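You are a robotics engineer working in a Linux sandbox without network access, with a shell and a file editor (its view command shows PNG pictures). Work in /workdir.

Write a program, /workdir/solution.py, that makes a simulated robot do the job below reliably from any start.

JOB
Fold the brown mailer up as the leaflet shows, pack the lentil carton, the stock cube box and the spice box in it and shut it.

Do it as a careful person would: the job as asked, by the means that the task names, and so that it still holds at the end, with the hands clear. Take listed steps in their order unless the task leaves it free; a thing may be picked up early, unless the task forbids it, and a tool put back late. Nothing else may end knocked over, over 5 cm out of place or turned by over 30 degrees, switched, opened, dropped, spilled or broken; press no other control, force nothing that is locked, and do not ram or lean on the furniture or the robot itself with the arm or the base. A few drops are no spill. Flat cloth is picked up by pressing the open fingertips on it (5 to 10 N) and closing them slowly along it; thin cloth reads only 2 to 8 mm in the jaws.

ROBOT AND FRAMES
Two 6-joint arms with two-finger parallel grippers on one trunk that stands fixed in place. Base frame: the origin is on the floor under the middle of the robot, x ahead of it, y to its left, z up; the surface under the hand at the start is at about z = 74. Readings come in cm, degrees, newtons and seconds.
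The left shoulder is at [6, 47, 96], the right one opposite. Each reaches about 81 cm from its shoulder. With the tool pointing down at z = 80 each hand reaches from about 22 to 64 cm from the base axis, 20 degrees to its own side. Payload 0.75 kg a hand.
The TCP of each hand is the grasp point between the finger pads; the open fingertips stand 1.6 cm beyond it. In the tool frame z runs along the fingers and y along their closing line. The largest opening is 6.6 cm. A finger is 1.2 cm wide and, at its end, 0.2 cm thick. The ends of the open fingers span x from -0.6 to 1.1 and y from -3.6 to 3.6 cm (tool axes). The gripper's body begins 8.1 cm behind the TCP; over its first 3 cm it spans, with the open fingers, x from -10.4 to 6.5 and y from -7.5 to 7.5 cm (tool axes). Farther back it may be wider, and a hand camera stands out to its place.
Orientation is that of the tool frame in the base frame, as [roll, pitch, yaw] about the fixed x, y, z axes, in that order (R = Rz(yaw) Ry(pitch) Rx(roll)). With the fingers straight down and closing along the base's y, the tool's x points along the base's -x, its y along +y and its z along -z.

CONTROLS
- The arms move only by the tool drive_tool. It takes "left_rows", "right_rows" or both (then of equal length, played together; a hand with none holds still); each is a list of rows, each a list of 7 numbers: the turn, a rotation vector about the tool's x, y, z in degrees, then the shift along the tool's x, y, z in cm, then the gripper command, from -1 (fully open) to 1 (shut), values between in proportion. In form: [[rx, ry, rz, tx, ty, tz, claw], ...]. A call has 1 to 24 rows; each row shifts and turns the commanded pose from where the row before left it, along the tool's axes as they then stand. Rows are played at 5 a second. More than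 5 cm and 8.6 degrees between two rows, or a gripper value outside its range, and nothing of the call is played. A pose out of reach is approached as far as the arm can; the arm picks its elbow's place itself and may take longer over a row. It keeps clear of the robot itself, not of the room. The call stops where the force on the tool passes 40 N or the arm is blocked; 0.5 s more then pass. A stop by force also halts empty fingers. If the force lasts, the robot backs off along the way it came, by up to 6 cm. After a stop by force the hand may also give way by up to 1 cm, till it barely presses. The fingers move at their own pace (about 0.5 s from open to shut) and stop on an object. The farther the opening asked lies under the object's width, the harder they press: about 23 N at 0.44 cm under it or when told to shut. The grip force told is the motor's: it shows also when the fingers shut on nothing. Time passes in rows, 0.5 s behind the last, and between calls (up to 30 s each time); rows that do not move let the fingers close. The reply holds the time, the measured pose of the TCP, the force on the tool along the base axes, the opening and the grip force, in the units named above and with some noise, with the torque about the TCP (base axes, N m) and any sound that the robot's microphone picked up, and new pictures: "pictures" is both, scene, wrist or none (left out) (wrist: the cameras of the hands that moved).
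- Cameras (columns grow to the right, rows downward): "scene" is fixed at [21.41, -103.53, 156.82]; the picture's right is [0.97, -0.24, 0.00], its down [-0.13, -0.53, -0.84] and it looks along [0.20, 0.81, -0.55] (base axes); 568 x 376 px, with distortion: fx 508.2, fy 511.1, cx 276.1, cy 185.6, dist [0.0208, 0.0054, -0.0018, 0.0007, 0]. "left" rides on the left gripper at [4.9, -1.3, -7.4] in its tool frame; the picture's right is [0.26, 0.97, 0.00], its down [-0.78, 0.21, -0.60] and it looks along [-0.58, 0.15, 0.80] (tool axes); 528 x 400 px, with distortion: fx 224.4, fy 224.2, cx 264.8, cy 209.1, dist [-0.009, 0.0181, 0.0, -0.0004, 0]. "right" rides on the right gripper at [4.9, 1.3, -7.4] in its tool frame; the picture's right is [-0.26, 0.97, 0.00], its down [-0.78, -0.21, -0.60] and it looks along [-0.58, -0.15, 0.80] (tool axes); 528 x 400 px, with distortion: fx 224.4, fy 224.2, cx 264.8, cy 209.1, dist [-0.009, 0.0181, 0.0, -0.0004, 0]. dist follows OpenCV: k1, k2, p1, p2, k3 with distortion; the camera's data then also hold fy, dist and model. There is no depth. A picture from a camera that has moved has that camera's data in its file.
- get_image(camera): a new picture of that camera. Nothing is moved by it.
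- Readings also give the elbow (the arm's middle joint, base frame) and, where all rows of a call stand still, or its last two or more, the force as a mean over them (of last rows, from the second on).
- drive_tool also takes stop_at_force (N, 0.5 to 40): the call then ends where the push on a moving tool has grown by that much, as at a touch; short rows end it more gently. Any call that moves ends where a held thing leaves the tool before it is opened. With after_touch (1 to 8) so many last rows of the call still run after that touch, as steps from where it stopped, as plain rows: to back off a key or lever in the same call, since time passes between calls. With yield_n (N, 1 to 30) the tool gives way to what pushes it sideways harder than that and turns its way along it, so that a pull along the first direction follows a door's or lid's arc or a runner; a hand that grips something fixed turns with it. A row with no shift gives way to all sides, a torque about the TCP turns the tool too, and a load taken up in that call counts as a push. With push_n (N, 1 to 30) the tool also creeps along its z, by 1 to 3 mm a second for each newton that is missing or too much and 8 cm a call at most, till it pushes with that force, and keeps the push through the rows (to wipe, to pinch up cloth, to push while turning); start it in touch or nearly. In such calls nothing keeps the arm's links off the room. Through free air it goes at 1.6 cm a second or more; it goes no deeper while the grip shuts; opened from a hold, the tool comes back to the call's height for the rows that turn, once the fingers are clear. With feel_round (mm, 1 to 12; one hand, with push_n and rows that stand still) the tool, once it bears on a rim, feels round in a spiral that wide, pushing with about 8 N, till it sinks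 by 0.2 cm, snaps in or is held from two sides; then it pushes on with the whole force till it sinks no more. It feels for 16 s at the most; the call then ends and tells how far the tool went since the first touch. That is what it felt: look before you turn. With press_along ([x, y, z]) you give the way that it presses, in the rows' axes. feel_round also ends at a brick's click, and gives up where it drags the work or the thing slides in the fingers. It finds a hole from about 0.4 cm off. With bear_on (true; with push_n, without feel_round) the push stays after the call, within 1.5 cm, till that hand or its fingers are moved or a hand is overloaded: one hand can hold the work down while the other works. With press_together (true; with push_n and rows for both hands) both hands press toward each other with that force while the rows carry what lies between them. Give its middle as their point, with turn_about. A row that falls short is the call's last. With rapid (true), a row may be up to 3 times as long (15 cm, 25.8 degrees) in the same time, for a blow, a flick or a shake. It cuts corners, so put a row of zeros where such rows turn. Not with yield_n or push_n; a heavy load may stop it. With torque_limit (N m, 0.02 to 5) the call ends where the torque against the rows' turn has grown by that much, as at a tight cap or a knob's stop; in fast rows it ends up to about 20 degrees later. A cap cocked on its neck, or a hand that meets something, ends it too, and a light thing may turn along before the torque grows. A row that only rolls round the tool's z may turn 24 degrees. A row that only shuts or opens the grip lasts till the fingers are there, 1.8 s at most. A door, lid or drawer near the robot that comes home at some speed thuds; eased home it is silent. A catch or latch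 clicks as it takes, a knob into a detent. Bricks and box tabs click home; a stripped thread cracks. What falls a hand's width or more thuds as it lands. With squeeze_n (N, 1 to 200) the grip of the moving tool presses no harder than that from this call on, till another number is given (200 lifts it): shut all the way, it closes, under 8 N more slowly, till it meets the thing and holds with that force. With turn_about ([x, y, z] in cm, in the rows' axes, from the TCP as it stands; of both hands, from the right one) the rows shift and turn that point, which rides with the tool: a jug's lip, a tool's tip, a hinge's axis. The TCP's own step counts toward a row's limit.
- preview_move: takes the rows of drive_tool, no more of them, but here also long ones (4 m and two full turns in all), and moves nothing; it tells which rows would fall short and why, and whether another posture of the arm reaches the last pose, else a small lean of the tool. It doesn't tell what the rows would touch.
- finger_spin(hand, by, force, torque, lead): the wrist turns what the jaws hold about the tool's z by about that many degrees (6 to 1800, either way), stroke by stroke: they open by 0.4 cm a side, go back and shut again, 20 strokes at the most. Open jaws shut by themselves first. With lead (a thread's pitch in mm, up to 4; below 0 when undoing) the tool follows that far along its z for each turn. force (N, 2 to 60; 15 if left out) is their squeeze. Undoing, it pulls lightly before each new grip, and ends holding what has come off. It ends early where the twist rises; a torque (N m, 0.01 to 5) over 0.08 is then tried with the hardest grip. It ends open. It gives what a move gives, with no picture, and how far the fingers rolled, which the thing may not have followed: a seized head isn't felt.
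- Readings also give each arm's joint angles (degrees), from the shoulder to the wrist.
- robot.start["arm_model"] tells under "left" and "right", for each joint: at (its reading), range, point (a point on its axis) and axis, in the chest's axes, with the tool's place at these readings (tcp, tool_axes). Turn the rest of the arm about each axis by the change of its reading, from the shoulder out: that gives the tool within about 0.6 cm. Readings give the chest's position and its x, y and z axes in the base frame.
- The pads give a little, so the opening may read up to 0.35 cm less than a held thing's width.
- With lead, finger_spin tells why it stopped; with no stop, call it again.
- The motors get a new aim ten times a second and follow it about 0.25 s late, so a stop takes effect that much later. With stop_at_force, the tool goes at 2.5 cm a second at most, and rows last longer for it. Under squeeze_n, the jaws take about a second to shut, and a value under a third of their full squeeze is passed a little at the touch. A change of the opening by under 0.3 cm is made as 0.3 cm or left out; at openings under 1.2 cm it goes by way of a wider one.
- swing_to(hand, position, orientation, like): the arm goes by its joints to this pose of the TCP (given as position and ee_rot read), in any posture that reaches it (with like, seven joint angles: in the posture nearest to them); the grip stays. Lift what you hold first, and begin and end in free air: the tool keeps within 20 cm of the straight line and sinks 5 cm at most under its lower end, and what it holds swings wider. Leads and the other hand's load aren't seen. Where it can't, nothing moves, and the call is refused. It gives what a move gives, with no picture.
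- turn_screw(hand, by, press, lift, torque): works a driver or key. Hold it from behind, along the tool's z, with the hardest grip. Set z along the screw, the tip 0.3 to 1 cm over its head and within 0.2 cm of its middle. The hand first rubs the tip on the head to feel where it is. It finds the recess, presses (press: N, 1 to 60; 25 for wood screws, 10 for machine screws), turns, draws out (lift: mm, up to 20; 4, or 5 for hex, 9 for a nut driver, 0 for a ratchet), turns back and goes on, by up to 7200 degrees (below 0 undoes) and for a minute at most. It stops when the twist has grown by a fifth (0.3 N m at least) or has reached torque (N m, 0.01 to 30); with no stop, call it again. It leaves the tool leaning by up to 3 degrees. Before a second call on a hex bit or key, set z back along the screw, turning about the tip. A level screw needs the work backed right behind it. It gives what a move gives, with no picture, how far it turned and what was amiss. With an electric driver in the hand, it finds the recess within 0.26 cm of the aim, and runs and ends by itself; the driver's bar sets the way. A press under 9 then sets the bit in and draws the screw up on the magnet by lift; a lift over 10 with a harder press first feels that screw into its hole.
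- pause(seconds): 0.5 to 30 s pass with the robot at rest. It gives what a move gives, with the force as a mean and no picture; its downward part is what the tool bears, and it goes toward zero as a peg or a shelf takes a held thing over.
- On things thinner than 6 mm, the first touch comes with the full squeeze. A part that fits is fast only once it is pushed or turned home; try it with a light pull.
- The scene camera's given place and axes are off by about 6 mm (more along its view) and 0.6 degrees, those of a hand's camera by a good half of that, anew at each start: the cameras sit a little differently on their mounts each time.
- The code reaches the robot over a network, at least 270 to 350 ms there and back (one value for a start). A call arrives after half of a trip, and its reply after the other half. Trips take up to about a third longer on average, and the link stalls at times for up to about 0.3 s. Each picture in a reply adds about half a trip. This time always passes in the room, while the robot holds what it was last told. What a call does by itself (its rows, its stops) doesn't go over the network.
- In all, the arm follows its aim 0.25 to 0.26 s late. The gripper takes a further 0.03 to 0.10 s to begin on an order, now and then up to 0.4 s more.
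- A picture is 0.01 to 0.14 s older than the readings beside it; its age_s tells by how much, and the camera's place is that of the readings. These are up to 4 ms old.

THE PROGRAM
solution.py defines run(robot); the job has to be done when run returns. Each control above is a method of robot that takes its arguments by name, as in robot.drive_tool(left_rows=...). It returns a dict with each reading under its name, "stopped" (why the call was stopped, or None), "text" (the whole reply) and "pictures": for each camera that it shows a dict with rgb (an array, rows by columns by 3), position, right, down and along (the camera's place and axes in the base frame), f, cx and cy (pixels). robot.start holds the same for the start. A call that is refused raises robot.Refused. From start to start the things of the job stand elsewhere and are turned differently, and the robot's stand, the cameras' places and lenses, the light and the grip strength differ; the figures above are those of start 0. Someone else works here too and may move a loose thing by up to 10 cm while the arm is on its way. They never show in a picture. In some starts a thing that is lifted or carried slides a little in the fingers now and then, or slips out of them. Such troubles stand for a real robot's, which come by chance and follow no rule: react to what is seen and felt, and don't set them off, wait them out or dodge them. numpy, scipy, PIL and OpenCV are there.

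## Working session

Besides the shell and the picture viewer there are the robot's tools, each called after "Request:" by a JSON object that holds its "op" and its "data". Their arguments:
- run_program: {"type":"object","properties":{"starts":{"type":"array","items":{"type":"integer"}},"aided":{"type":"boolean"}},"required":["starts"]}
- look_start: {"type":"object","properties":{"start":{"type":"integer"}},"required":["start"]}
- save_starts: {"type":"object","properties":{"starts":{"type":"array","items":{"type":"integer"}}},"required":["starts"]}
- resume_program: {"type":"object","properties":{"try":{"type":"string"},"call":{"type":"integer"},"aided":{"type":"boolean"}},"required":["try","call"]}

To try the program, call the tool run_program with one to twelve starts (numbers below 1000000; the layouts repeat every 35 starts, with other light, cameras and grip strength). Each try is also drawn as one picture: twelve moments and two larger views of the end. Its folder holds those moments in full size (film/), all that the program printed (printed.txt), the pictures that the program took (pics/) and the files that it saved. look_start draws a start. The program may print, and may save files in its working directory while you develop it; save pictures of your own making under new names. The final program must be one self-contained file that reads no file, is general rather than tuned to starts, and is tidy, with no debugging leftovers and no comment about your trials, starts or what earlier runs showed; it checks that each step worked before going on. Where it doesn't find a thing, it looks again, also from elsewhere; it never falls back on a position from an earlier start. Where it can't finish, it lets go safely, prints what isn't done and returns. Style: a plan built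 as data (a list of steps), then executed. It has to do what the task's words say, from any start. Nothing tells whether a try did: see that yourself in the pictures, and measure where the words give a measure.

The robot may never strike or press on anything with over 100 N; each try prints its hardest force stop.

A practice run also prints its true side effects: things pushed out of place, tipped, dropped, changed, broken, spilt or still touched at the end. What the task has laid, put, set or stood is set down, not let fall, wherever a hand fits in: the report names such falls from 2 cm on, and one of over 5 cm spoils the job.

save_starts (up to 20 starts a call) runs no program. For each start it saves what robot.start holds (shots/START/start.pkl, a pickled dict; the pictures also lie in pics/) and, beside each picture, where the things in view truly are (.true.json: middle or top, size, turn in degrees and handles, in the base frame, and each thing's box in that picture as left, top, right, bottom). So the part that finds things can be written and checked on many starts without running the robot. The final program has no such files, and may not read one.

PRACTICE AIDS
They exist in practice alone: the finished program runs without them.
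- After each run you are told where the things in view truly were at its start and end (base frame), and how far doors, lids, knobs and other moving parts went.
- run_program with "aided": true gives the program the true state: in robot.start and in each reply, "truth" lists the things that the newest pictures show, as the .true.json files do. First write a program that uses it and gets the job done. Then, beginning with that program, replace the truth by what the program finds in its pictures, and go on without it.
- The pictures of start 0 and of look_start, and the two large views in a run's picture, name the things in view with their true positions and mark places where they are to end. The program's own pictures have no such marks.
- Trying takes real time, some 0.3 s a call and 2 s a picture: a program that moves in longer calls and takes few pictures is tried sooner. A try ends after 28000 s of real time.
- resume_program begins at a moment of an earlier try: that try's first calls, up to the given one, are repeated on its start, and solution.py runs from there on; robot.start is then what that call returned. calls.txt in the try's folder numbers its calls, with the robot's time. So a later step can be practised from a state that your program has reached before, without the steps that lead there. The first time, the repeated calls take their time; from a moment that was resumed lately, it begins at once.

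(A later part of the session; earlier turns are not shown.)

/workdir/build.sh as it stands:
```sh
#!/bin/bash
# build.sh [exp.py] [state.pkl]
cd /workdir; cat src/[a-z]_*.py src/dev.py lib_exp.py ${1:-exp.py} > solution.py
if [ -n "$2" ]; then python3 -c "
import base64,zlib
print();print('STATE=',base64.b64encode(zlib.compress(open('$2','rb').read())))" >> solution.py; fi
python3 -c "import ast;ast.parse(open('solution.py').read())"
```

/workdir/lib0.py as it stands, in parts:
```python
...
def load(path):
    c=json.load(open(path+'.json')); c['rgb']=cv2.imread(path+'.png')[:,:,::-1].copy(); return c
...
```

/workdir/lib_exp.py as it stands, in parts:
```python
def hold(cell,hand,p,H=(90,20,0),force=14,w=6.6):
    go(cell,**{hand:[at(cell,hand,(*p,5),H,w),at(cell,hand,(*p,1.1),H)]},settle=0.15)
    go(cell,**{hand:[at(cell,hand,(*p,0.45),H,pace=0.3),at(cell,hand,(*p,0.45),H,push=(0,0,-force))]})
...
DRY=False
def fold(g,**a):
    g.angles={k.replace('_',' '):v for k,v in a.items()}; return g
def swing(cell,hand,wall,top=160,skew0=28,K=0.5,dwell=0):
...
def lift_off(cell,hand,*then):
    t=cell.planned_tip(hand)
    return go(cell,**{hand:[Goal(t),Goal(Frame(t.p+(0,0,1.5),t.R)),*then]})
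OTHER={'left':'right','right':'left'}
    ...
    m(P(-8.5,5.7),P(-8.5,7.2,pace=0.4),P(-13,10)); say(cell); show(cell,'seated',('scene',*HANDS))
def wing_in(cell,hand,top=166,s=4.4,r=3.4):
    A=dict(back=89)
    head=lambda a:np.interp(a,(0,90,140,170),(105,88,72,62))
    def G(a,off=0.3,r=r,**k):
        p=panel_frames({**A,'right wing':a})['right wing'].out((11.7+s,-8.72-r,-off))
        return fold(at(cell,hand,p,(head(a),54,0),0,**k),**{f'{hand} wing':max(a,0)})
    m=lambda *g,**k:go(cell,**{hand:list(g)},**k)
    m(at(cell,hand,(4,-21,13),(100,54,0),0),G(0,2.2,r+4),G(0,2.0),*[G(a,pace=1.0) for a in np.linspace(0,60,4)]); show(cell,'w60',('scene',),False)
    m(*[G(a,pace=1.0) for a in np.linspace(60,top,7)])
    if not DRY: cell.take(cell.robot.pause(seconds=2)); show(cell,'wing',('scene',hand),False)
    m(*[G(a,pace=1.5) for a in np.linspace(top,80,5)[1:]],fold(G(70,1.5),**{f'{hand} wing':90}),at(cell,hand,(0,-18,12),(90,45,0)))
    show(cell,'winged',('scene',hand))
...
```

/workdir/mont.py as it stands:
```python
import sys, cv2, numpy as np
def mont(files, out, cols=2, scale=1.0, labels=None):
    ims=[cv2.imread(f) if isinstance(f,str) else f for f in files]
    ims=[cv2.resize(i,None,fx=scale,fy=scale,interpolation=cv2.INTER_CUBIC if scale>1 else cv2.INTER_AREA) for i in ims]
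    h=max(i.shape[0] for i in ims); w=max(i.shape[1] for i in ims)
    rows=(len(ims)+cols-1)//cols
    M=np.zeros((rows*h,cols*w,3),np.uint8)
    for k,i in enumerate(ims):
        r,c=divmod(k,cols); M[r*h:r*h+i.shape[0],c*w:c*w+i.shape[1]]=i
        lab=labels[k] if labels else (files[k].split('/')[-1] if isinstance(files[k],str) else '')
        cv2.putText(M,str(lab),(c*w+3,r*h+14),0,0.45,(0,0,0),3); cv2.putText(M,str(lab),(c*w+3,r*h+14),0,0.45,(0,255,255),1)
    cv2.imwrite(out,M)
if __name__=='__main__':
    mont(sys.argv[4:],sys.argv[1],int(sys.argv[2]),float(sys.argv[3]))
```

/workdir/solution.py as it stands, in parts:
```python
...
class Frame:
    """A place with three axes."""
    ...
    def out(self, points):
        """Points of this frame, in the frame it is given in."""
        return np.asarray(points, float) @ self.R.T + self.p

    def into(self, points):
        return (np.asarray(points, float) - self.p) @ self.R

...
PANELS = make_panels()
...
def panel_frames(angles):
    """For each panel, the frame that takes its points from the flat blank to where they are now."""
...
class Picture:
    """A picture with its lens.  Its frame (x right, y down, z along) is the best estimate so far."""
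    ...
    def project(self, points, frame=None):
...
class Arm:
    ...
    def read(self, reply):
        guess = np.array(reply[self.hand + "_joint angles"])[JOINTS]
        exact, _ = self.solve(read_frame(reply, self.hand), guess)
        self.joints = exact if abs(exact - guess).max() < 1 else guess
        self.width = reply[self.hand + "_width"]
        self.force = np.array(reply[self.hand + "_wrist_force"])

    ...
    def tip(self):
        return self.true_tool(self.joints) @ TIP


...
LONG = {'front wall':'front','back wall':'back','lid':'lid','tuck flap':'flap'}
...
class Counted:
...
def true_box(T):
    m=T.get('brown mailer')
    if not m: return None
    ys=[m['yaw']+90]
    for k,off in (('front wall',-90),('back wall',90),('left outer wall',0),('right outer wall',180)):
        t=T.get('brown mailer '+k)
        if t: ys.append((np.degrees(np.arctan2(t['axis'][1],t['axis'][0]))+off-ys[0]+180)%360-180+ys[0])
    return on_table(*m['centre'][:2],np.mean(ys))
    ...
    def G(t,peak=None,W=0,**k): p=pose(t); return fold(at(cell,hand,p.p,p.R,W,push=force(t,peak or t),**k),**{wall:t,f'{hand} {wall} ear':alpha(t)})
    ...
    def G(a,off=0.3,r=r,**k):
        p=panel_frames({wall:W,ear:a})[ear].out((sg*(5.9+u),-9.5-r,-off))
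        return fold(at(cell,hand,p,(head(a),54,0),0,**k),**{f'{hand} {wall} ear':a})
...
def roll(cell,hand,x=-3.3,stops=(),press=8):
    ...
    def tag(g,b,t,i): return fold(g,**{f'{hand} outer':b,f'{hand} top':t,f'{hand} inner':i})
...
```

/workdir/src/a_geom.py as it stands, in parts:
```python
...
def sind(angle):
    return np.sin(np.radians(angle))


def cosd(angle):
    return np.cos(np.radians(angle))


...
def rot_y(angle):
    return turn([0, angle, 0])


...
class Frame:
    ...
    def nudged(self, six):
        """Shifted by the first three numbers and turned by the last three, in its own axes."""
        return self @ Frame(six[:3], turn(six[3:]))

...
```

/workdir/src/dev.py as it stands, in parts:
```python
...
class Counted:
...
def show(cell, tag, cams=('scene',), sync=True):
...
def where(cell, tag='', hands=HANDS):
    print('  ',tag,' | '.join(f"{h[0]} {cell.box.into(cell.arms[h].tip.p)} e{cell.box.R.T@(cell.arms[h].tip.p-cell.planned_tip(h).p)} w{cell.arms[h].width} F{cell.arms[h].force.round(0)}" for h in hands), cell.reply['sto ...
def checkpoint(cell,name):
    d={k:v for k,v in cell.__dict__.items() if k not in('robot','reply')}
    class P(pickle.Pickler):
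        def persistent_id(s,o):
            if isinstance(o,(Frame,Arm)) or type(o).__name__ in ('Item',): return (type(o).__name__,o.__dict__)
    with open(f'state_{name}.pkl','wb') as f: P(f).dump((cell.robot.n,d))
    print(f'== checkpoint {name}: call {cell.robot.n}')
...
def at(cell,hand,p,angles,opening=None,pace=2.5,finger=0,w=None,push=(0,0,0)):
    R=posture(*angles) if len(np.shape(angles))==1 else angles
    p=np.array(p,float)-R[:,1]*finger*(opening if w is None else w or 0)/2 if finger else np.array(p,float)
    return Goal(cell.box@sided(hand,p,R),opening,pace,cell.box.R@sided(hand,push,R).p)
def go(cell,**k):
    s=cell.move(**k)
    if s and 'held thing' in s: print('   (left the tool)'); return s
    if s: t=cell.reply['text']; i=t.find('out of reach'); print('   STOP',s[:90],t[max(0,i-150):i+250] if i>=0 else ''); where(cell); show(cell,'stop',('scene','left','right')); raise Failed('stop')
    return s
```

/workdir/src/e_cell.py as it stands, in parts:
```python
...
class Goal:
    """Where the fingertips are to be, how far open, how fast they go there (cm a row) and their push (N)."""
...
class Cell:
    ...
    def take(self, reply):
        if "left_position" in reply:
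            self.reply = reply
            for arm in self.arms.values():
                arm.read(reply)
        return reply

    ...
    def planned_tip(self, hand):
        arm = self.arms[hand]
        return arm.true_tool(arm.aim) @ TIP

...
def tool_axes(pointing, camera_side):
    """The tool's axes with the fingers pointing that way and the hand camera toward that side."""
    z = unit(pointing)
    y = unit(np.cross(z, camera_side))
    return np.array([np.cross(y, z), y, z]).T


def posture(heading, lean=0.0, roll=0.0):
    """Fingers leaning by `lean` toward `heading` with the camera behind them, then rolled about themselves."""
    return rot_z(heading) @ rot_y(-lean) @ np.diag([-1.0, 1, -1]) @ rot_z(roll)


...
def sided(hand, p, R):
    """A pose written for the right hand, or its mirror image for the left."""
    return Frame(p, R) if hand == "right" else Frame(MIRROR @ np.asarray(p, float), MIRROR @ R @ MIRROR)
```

View /workdir/v/a.png

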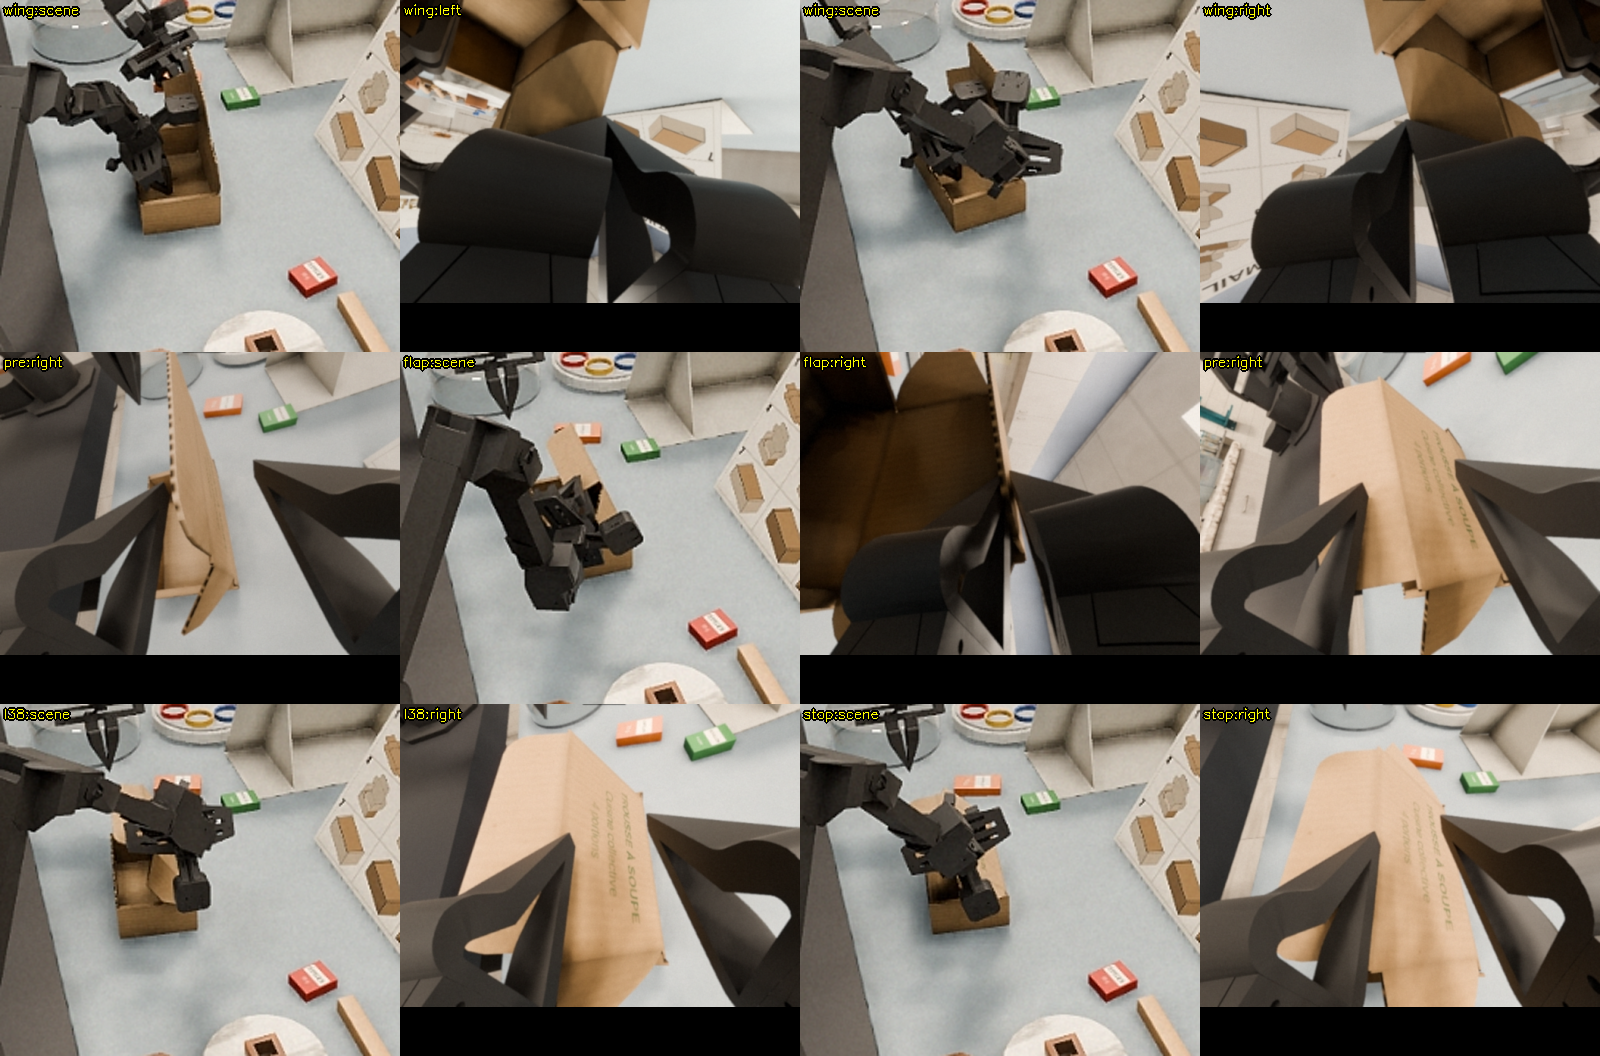

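```bash
cd /workdir && cat > ov.py <<'E'
# ov.py run tag[:cam]... : logged pictures with the model (true angles, gauge) drawn over them
import sys,pickle,glob,numpy as np,cv2
from mont import mont
src=open('solution.py').read(); G={'__name__':'sol'}; exec(src,G); globals().update({k:v for k,v in G.items() if not k.startswith('__')})
d=sorted(glob.glob('runs/*'))[-1] if sys.argv[1]=='last' else glob.glob(f'runs/{int(sys.argv[1]):03d}_*')[0]
L=pickle.load(open(d+'/log.pkl','rb')); sel=sys.argv[2:]; ims=[];labs=[]
for i,l in enumerate(L):
    if not any(s==l['tag'] or s==l['tag']+':'+l['cam'] or s==str(i) for s in sel): continue
    T={}
    for m in L[max(0,i-2):i+3]:
        if m['tag']==l['tag']: T.update(m['truth'])
    ang={k:90 for k in PANELS if k!='floor' and 'wing' not in k and k not in('lid','flap')}
    ang.update({v:T['brown mailer '+k]['now'] for k,v in LONG.items() if 'brown mailer '+k in T})
    box=Frame(*l['gauge'])@true_box(T); pic=Picture(l['data'],Frame(*l['frame'])); S=3 if l['cam']=='scene' else 1.5
    im=cv2.resize(np.ascontiguousarray(np.asarray(l['data']['rgb'],np.uint8)[:,:,::-1]),None,fx=S,fy=S,interpolation=cv2.INTER_CUBIC)
    im=(255*(im/255.)**0.7).astype(np.uint8)
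    fr=panel_frames(ang)
    for n in PANELS:
        o=np.c_[PANELS[n][3],np.full(len(PANELS[n][3]),0.15)]; o=np.concatenate([np.linspace(a,b,8) for a,b in zip(o,np.roll(o,-1,0))])
        px=pic.project(box.out(fr[n].out(o))); px=px[px[:,0]>-900]
        if len(px): cv2.polylines(im,[((px+0.5)*S).astype(np.int32)],True,(0,255,0) if 'wing' in n else (255,0,0),1)
    for h,(p,R,w) in l['tips'].items():
        for s in (-1,1): cv2.circle(im,tuple(((pic.project(p+s*w/2*R[:,1])+0.5)*S).astype(int).tolist()),3,(0,0,255),-1)
    if l['cam']=='scene': im=im[95*3:295*3,130*3:394*3]
    print(i,l['tag'],{h:box.into(t[0]) for h,t in l['tips'].items()})
    ims.append(im); labs.append(l['tag']+':'+l['cam'])
mont(ims,'v/a.png',2,1.0,labs)
E
python3 ov.py last w60 wing:left wing:right
```

```text
2 w60 {'left': array([ 4.3, 11.6, 10.4]), 'right': array([-0.7, -1.6,  0.6])}
4 wing {'left': array([ 5.5,  9. , 10.4]), 'right': array([-0.7, -1.6,  0.6])}
7 w60 {'left': array([-0.7,  1.7,  0.5]), 'right': array([  4.4, -11.8,  10.3])}
9 wing {'left': array([-0.7,  1.7,  0.5]), 'right': array([ 5.7, -9. , 10.4])}
```

View /workdir/v/a.png

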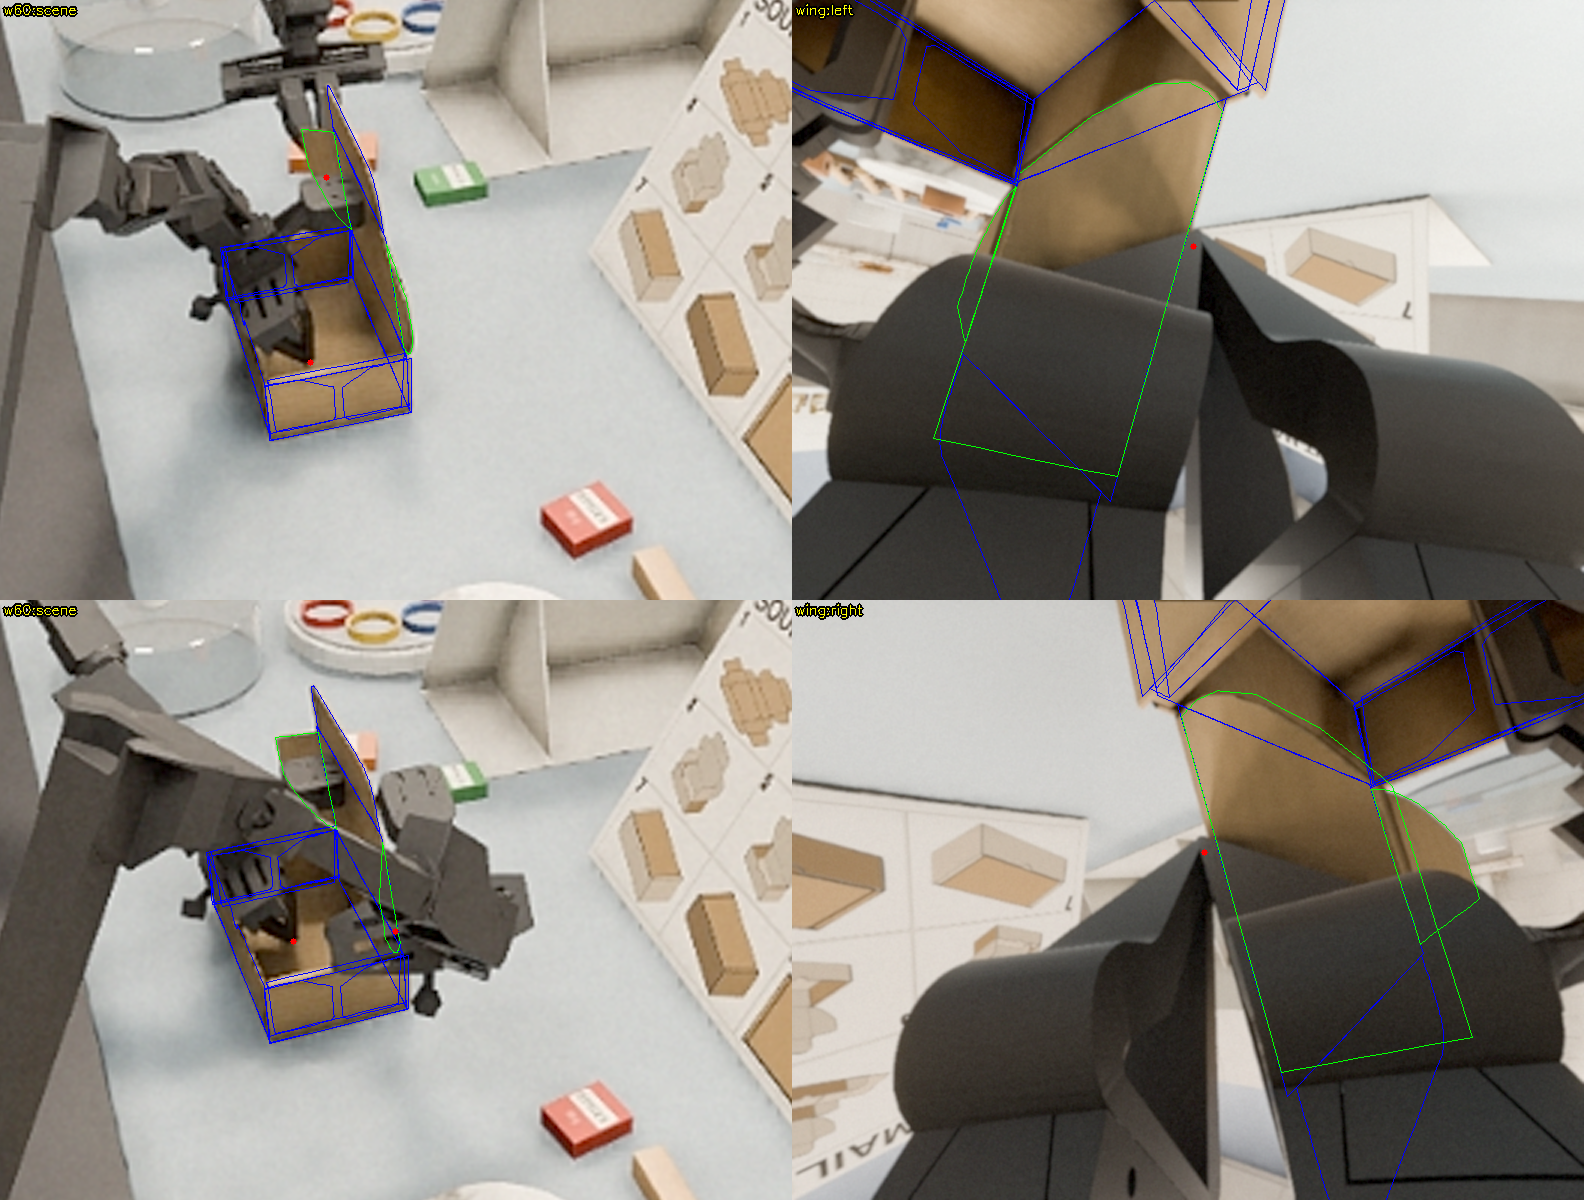

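```bash
cd /workdir && python3 - <<'E'
s=open('lib_exp.py').read()
s=s[:s.index('def wing_in')]
s+='''def wing_in(cell,hand,top=170,s=4.4,r=3.4,l0=2,M=11):
    head=lambda a:np.interp(a,(0,90,140,170),(105,88,72,62))
    def G(a,off=0.3,r=r,load=1,**k):
        F=load*M/r; l=l0+F*cosd(a)*s/2.4
        fr=panel_frames({'back':90,'lid':l,'right wing':a})['right wing']
        return fold(at(cell,hand,fr.out((11.7+s,-8.72-r,-off)),(head(a),54,0),0,push=F*fr.R[:,2],**k),lid=l,**{f'{hand} wing':max(a,0)})
    m=lambda *g,**k:go(cell,**{hand:list(g)},**k)
    m(at(cell,hand,(4,-21,13),(100,54,0),0),G(0,2.2,r+4,0),G(0,2.0,load=0),G(0,load=0,pace=1),*[G(a,pace=1.0) for a in np.linspace(12,60,4)]); show(cell,'w60',('scene',),False); where(cell)
    m(*[G(a,pace=1.0) for a in np.linspace(60,top,7)])
    if not DRY: cell.take(cell.robot.pause(seconds=1)); show(cell,'wing',('scene',hand),False); where(cell)
    m(*[G(a,load=max(0,(a-95)/(top-95)),pace=1.5) for a in np.linspace(top,80,5)[1:]],fold(G(70,1.5,load=0),**{f'{hand} wing':90}),at(cell,hand,(0,-18,12),(90,45,0)))
    show(cell,'winged',('scene',hand))
def flap_in(cell,hand,top=116,skew=63,cam=1):
    grip=Frame((23.18+3.0,-4.6,0.15),tool_axes((-cosd(skew),sind(skew),0),(cam*sind(skew),cam*cosd(skew),0)))
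    def G(l,g,w=0,back=0,**k):
        p=panel_frames(dict(back=89,lid=l,flap=g))['flap']@grip.nudged([0,0,-back,0,0,0])
        return fold(at(cell,hand,p.p,p.R,w,**k),lid=l,flap=g)
    m=lambda *g,**k:go(cell,**{hand:list(g)},**k)
    cell.swing(hand,G(0,0,back=8).tip); m(G(0,0,5,back=8),G(0,0,5)); show(cell,'pre',('scene',hand),False); m(G(0,0)); P=(1.2,0,0)
    m(*[G(min(g/3,3),g,push=P,pace=1.5) for g in np.linspace(0,top,9)[1:]]); show(cell,'flap',('scene',hand),False)
    m(*[G(2,g,pace=1.5) for g in np.linspace(top,62,5)[1:]]); m(G(2,62,3)); m(G(2,62,3,back=6)); show(cell,'flapped',('scene',hand))
def shut(cell,hand,y=-1.0,lam=58,l0=2,g0=60):
    def G(l,g,a=3,b=3,gap=0,off=0,P=None,**k):
        fr=panel_frames(dict(back=90,lid=l,flap=g))
        p,q=fr['flap'].out((23.18+a,y,-0.15-off)),fr['lid'].out((23.18-b,y,-0.15-gap)); d=q-p
        R=rot_y(-np.degrees(np.arctan2(d[2],d[0])))@posture(90,lam,180)
        es,en=fr['lid'].R[:,0],fr['lid'].R[:,2]
        push=np.zeros(3) if P is None else -P[0]*es+P[1]*en
        return fold(at(cell,hand,(p+q)/2+0.5*R[:,0],R,min(6.6,np.linalg.norm(d)),push=push,**k),lid=l,flap=g)
    m=lambda *g,**k:go(cell,**{hand:list(g)},**k)
    def S(t): show(cell,t,('scene',hand),False); where(cell,t,(hand,))
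    g=G(l0,g0,3.2,0,2,1); m(Goal(Frame(g.tip.p+(0,0,3),g.tip.R),g.opening),g); S('pre')
    N=lambda g:min(1,(g-g0)/50)*5.5
    m(*[G(l0,g,3.2,b,gap,P=(N(g),-0.3*N(g)),pace=0.7) for g,b,gap in ((60,0.3,1.8),(72,1,1.5),(85,1.6,1.2),(98,2.2,0.8),(110,2.8,0.3))]); S('bent')
    m(G(l0,112,3.2,3,P=(4,0),pace=0.5),*[G(l,112,3.2,3,P=(3,1.2),pace=1) for l in (10,20,28)]); S('l28')
    m(*[G(l,112,3.2,3,P=(2.5,1.3),pace=0.8) for l in (36,44,52,58)]); S('l58')
    m(*[G(l,g,3.2,3,P=(2,1.3),pace=0.5) for l,g in ((63,112),(67,111),(70,109))]); S('l70')
    R=cell.box.R.T@cell.planned_tip(hand).R; R=sided(hand,(0,0,0),R).R; f=np.sign(R[0,1])
    T=lambda l,off=0.15,**k:fold(at(cell,hand,panel_frames(dict(back=90,lid=l))['lid'].out((23.18-3,y,-off))+0.5*R[:,0],R,6,finger=f,**k),lid=min(l,90),flap=np.interp(l,(70,90),(106,90)))
    m(T(70)); S('let'); m(T(80,pace=0.5),T(87,pace=0.5),T(91,pace=0.5,push=(0,0,-4))); S('home')
    m(T(90,1,pace=0.4),T(90,6)); show(cell,'shut',('scene',hand))
'''
open('lib_exp.py','w').write(s)
E
cat > exp.py <<'E'
def experiment(cell):
    H=(0,25,0)
    for hand in ('right','left'):
        o=OTHER[hand]
        go(cell,**{o:[at(cell,o,(-5,-12,13),(0,10,0),0),at(cell,o,(-3,-1.5,9),H)]}); hold(cell,o,(-1,-1.5),H,w=0,force=16)
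        if hand=='right':
            flap_in(cell,hand); cell.swing(hand,at(cell,hand,(2,-22,15),(100,54,0)).tip)
        wing_in(cell,hand)
        lift_off(cell,o,at(cell,o,(-3,-1.5,9),H),at(cell,o,(-7,-12,13),(0,10,0),0),at(cell,o,(-4,-19,13),(90,30,0),0))
    checkpoint(cell,'wings')
    cell.swing('right',at(cell,'right',(3,-12,24),(90,58,180)).tip)
    shut(cell,'right',l0=cell.true.get('lid',2),g0=cell.true.get('flap',60))
E
./build.sh exp.py runs/050_start14/state_moved.pkl && python3 dry.py q | grep -v "shank-front:0.8@[012]$"
```

```text
  dry r 1 j [31 29 92 80 53 71] tip [ 6.3 -4.6 20.4] l.shank-front:0.8@1 r.shank-flap:0.8@1
  dry r 24 j [  41   44  114  158   86 -108] tip [ 3.  -4.6 16. ] l.shank-front:0.8@1 l.stalk-lid:0.7@1 r.shank-flap:0.7@5 l.stalk-flap:0.0@8
  dry r 12 j [ 41  25 118 148  48 -47] tip [ 3.1 -4.6 18.8] l.shank-front:0.8@1 l.stalk-flap:0.3@1 r.shank-flap:0.7@3 l.stalk-lid:0.8@3
  dry r 1 j [ 41  25 118 148  48 -47] tip [ 3.1 -4.6 18.8] l.shank-front:0.8@1 l.stalk-lid:0.8@1
  dry r 3 j [ 37  16 130 145  52 -47] tip [ 0.7 -9.9 20. ] l.shank-front:0.8@1 l.stalk-lid:0.8@1
  dry r 14 j [  28   31  105   79   51 -124] tip [  2.8 -10.8  10.1] l.shank-front:0.8@0 l.stalk-lid:0.1@5 r.shank-right wing:0.7@4
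  dry r 13 j [  43   29  108  124   21 -136] tip [ 5.2 -5.5 10.4] l.shank-front:0.8@1 l.stalk-lid:0.4@1
  dry r 11 j [  25   17  119   68   47 -116] tip [ -0. -18.  12.] l.shank-front:0.8@1 l.stalk-lid:0.8@4
  dry l 29 j [ 28   8 122  43  45 -90] tip [-4. 19. 13.] l.shank-front:0.8@1 l.stalk-lid:0.8@1 l.stalk-flap:-0.0@2
  dry r 4 j [ 63  50  72 -29  54  82] tip [-1.  -1.5  1.1] r.stalk-flap:-0.0@1 r.stalk-lid:0.8@2
  dry l 16 j [  25   30  106   78   53 -125] tip [ 2.8 10.8 10.1] r.shank-front:0.8@0 r.stalk-lid:0.1@5 l.shank-left wing:0.7@4
  dry l 13 j [  39   27  111  120   23 -134] tip [ 5.2  5.5 10.4] r.shank-front:0.8@1 r.stalk-lid:0.4@1
  dry l 11 j [  20   17  119   67   49 -117] tip [-0. 18. 12.] r.shank-front:0.8@1 r.stalk-lid:0.8@4
  dry r 29 j [ 33   9 120  40  43 -85] tip [ -4. -19.  13.] r.shank-front:0.8@1 r.stalk-lid:0.8@1 r.stalk-flap:-0.0@2
  dry r 8 j [ 54  40 117 163  46 -35] tip [-5.2 -0.7  4.6] r.stalk-table:0.7@3
dry ok
```

```bash
cd /workdir && cat > exp.py <<'E'
def experiment(cell):
    H=(0,25,180)
    for hand in ('right','left'):
        o=OTHER[hand]
        cell.swing(o,at(cell,o,(-6,-14,15),(30,25,180)).tip)
        go(cell,**{o:[at(cell,o,(-4,-1.5,10),H,0)]}); hold(cell,o,(-1.5,-1.5),H,w=0,force=16)
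        if hand=='right':
            flap_in(cell,hand); cell.swing(hand,at(cell,hand,(2,-22,15),(100,54,0)).tip)
        else: cell.swing(hand,at(cell,hand,(2,-22,15),(100,54,0)).tip)
        wing_in(cell,hand)
        lift_off(cell,o,at(cell,o,(-4,-1.5,10),H),at(cell,o,(-7,-17,15),(30,25,180),0))
    checkpoint(cell,'wings')
    cell.swing('right',at(cell,'right',(3,-12,24),(90,58,180)).tip)
    shut(cell,'right',l0=cell.true.get('lid',2),g0=cell.true.get('flap',60))
E
./build.sh exp.py runs/050_start14/state_moved.pkl && python3 dry.py q | grep -v "shank-front:0.[0-9]@[012]$"
```

```text
  dry r 1 j [31 29 92 80 53 71] tip [ 6.3 -4.6 20.4] l.shank-front:0.8@1 r.shank-flap:0.8@1
  dry r 24 j [  41   44  114  158   86 -108] tip [ 3.  -4.6 16. ] l.shank-front:0.8@1 r.shank-flap:0.7@5
  dry r 12 j [ 41  25 118 148  48 -47] tip [ 3.1 -4.6 18.8] l.shank-front:0.8@1 r.shank-flap:0.7@3
  dry r 14 j [  28   31  105   79   51 -124] tip [  2.8 -10.8  10.1] l.shank-front:0.8@0 r.shank-right wing:0.7@4
  dry l 14 j [  25   30  106   78   53 -125] tip [ 2.8 10.8 10.1] r.shank-front:0.8@0 l.shank-left wing:0.7@4
  dry r 8 j [ 54  40 117 163  46 -35] tip [-5.2 -0.7  4.6] r.stalk-table:0.7@3
dry ok
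```

Request:
{"op": "resume_program", "data": {"try": "runs/050_start14", "call": 357, "aided": true}}

```text
start 14: the program ran to its end; ended at 769 s after 72 calls; force stops 1, the hardest at 40 N; side effects: soup box lid is still touched; picture: runs/051_start14/film.png
truly, at the start (base frame, cm): brown mailer middle [30.8, -5.0, 74.1], turned -89.0 degrees; lentil carton middle [47.6, 31.2, 74.9], turned -108.0 degrees; brown mailer inside top [31.2, -5.0, 74.3], turned -89.0 degrees; stock cube box middle [53.2, 22.5, 74.9], turned -101.0 degrees; spice box middle [52.0, -25.6, 74.9], turned -78.0 degrees; brown mailer left inner wall middle [30.5, 14.2, 74.1], turned to 0.0 degrees (shut 90.0, open 0.0); brown mailer left wall top middle [30.5, 11.0, 74.1], turned to 0.0 degrees (shut 90.0, open 0.0); brown mailer back wall middle [39.6, -4.8, 74.1], turned to -0.0 degrees (shut 90.0, open 0.0); brown mailer right outer wall middle [31.1, -17.7, 74.1], turned to -0.0 degrees (shut 90.0, open 0.0); brown mailer left outer wall middle [30.6, 7.8, 74.1], turned to -0.0 degrees (shut 90.0, open 0.0); brown mailer right back ear middle [39.7, -16.9, 74.1], turned to 0.0 degrees (shut 90.0, open 0.0); brown mailer left back ear middle [39.3, 7.3, 74.1], turned to 0.0 degrees (shut 90.0, open 0.0); brown mailer right wall top middle [31.1, -21.0, 74.1], turned to 0.0 degrees (shut 90.0, open 0.0); brown mailer front wall middle [22.1, -5.1, 74.1], turned to 0.0 degrees (shut 90.0, open 0.0); brown mailer right front ear middle [22.4, -17.2, 74.1], turned to -0.0 degrees (shut 90.0, open 0.0); brown mailer left front ear middle [21.9, 7.0, 74.1], turned to -0.0 degrees (shut 90.0, open 0.0)
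truly, at the end (base frame, cm): brown mailer middle [28.4, 2.3, 74.2], turned -108.0 degrees; lentil carton middle [47.6, 31.2, 74.9], turned -108.0 degrees; stock cube box middle [57.3, 21.6, 74.9], turned -92.0 degrees; spice box middle [52.0, -25.6, 74.9], turned -78.0 degrees; brown mailer lid middle [28.5, 2.3, 80.3], turned to 85.2 degrees (shut 90.0, open 0.0); brown mailer back wall middle [34.0, 0.5, 77.1], turned to 91.3 degrees (shut 90.0, open 0.0); brown mailer right wall top middle [25.5, -6.7, 80.0], turned to 88.8 degrees (shut 90.0, open 0.0); brown mailer left lid wing middle [31.7, 12.5, 81.2], turned to -23.4 degrees (shut 90.0, open 0.0); brown mailer right outer wall middle [25.4, -7.1, 77.1], turned to 89.5 degrees (shut 90.0, open 0.0); brown mailer front wall middle [22.9, 4.1, 77.0], turned to 91.2 degrees (shut 90.0, open 0.0); brown mailer left wall top middle [31.4, 11.4, 79.9], turned to 95.1 degrees (shut 90.0, open 0.0); brown mailer tuck flap middle [21.4, 4.6, 78.8], turned to 50.5 degrees (shut 90.0, open 0.0); brown mailer left outer wall middle [31.5, 11.7, 77.1], turned to 89.5 degrees (shut 90.0, open 0.0); yoghurt maker cover middle [34.2, 56.0, 79.6], turned 180.0 degrees; eight-sided hub middle [26.0, -38.5, 77.9], turned -90.0 degrees; marble foot middle [40.0, -38.5, 76.7], turned -90.0 degrees
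truly, parts that move: brown mailer left inner wall turns from 90 (shut) to 0 (open) degrees: 0 at the start, 0 to 92.8 on the way, 85.2 at the end; brown mailer left wall top turns from 90 (shut) to 0 (open) degrees: 0 at the start, 0 to 95.2 on the way, 95.1 at the end; brown mailer back wall turns from 90 (shut) to 0 (open) degrees: -0 at the start, -0 to 91.3 on the way, 91.3 at the end; brown mailer right outer wall turns from 90 (shut) to 0 (open) degrees: -0 at the start, -0 to 90 on the way, 89.5 at the end; brown mailer left outer wall turns from 90 (shut) to 0 (open) degrees: -0 at the start, -0 to 90.2 on the way, 89.5 at the end; brown mailer right back ear turns from 90 (shut) to 0 (open) degrees: 0 at the start, 0 to 0 on the way, 0 at the end; brown mailer left back ear turns from 90 (shut) to 0 (open) degrees: 0 at the start, 0 to 89.5 on the way, 89.5 at the end; brown mailer right wall top turns from 90 (shut) to 0 (open) degrees: 0 at the start, 0 to 89.2 on the way, 88.8 at the end
.1, 74.1] -0.5 F=89 B=88 lid=-5 flap=65 Lbe=90 Lo=90 Lt=93 Li=86 Ro=90 Rt=89 Rw=169
    l [-0.   1.3  0.6] e[ 0.2 -0.2  0.1] w0.0 F[-1.  2. 16.] | r [ 5.7 -5.6 10.4] e[ 0.5 -0.2  0. ] w0.0 F[-4. -4.  3.] 
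[winged] [36.5, 1.1, 74.1] -0.5 F=89 B=89 lid=-1 flap=65 Lbe=90 Lo=90 Lt=93 Li=86 Lw=1 Ro=90 Rt=89 Rw=96
[w60] [35.3, 1.3, 74.1] -0.7 F=89 B=91 lid=12 flap=64 Lo=90 Lt=93 Li=86 Lw=17 Ro=90 Rt=89 Rw=95
    l [ 3.2 11.  10.3] e[0.4 0.2 0.2] w0.0 F[11.  1. -5.] | r [-1.4 -1.4  0.6] e[0.1 0.1 0.1] w0.0 F[-2. -3. 19.] 
[wing] [35.3, 1.3, 74.1] -0.7 F=89 B=91 lid=8 flap=63 Lo=90 Lt=93 Li=86 Lw=38 Ro=90 Rt=89 Rw=95
    l [ 7.1  7.3 10.4] e[1.9 1.8 0. ] w0.0 F[-3.  8.  2.] | r [-1.3 -1.4  0.6] e[0.2 0.1 0.1] w0.0 F[-1. -3. 19.] 
[winged] [35.1, 1.4, 74.1] 0.7 F=89 B=91 lid=6 flap=63 Lo=90 Lt=93 Li=86 Lw=19 Ro=90 Rt=89 Ri=90 Rw=95
== checkpoint wings: call 406
[pre] [35.0, 1.3, 74.1] 0.5 F=89 B=91 lid=6 flap=63 Lo=90 Lt=93 Li=86 Lw=19 Ro=90 Rt=89 Ri=90 Rw=95
   pre r [ 4.7 -0.6 18.9] e[-0.1  0.1 -0.1] w5.22 F[-1. -2.  3.] 
[bent] [33.3, 1.4, 74.1] -0.7 B=91 lid=12 flap=64 Lo=90 Lt=93 Li=86 Lw=19 Ro=90 Rt=89 Ri=90 Rw=95
   bent r [ 4.9 -1.4 15.5] e[ 1.1 -0.6 -0.3] w4.22 F[-5. -4.  4.] 
[l28] [27.1, 2.2, 74.1] -24.2 F=89 B=91 lid=7 flap=64 Lo=90 Lt=93 Li=86 Lw=19 Ro=90 Rt=89 Ri=90 Rw=95
   l28 r [ 0.4 -0.9 13.7] e[ 0.2 -0.2 -0.4] w3.9 F[ 5.  5. -4.] 
[l58] [28.8, 1.2, 74.2] -16.8 F=89 B=91 lid=53 flap=63 Lo=90 Lt=95 Lw=3 Ro=90 Rt=89 Ri=90 Rw=95
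   l58 r [-2.2 -1.1 10.6] e[ 0.9 -0.4  0.4] w3.87 F[2. 1. 8.] 
[l70] [28.7, 1.1, 74.2] -16.8 F=90 B=91 lid=84 flap=60 Lo=90 Lt=95 Lw=-22 Ro=90 Rt=89 Ri=90 Rw=95
   l70 r [-3.3 -0.8  8.7] e[ 0.6 -0.1  0.5] w4.13 F[0. 0. 9.] 
[let] [28.4, 1.3, 74.1] -18.1 F=91 B=91 lid=86 flap=48 Lo=90 Lt=95 Lw=-24 Ro=90 Rt=89 Ri=90
   let r [-2.9 -0.9  9.3] e[ 1.7 -0.1  1.6] w5.82 F[ 3. -3. 16.] 
   STOP stopped in row 7 (right hand): the force on the tool passed its limit at 40 N (the reading 
    l [ 1.8 17.7 12. ] e[0. 0. 0.] w0.0 F[ 3. -0.  0.] | r [-2.8 -0.1  9.6] e[0. 0. 0.] w5.95 F[ 1.  3. -0.] stopped in row 7 (right hand): the force on the tool passed its limit at 40 N (the readings are from after the stop); the commanded pose is now the measured one
[stop] [28.4, 2.3, 74.2] -18.1 F=91 B=91 lid=85 flap=50 Lo=90 Lt=95 Lw=-23 Ro=90 Rt=89 Ri=90
[' "solution.py", line 1006, in experiment', 'File "solution.py", line 991, in shut', 'ile "solution.py", line 981, in <lambda>', 'File "solution.py", line 831, in go', '<run_path>.Failed: stop']
```

```bash
cd /workdir && head -8 runs/051_start14/printed.txt; python3 ov.py last w60 wing:left pre:right bent:right
```

```text
[pre] [36.5, 1.1, 74.1] -0.7 F=89 B=90 Lo=90 Lt=93 Li=86 Lw=1 Ro=90 Rt=89 Ri=90
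[flap] [36.5, 1.1, 74.1] -0.5 F=89 B=88 lid=-2 flap=121 Lo=90 Lt=93 Li=86 Lw=1 Ro=90 Rt=89
[flapped] [36.5, 1.1, 74.1] -0.5 F=89 B=89 lid=-1 flap=65 Lbe=90 Lo=90 Lt=93 Li=86 Lw=1 Ro=90 Rt=89
[w60] [36.5, 1.1, 74.1] -0.5 F=89 B=91 lid=5 flap=65 Lbe=90 Lo=90 Lt=93 Li=86 Ro=90 Rt=89 Rw=66
    l [-0.   1.3  0.6] e[ 0.2 -0.2  0.1] w0.0 F[-1.  2. 17.] | r [  2.5 -10.6  10.2] e[-0.3  0.2  0.1] w0.0 F[ 8.  0. -4.] 
[wing] [36.5, 1.1, 74.1] -0.5 F=89 B=88 lid=-5 flap=65 Lbe=90 Lo=90 Lt=93 Li=86 Ro=90 Rt=89 Rw=169
    l [-0.   1.3  0.6] e[ 0.2 -0.2  0.1] w0.0 F[-1.  2. 16.] | r [ 5.7 -5.6 10.4] e[ 0.5 -0.2  0. ] w0.0 F[-4. -4.  3.] 
[winged] [36.5, 1.1, 74.1] -0.5 F=89 B=89 lid=-1 flap=65 Lbe=90 Lo=90 Lt=93 Li=86 Lw=1 Ro=90 Rt=89 Rw=96
1 pre {'left': array([-0. ,  1.3,  0.6]), 'right': array([ 7.4, -4.8, 20.5])}
6 w60 {'left': array([-0. ,  1.3,  0.6]), 'right': array([  2.5, -10.6,  10.2])}
11 w60 {'left': array([ 4.4, 10.8, 10.3]), 'right': array([-0.1, -1.6,  0.6])}
13 wing {'left': array([ 8.2,  7.1, 10.4]), 'right': array([-0.1, -1.6,  0.6])}
17 pre {'left': array([ 1.8, 17.8, 11.9]), 'right': array([ 4.8, -0.5, 18.9])}
19 bent {'left': array([ 3.2, 17.8, 11.9]), 'right': array([ 6.8, -1.2, 15.5])}
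```

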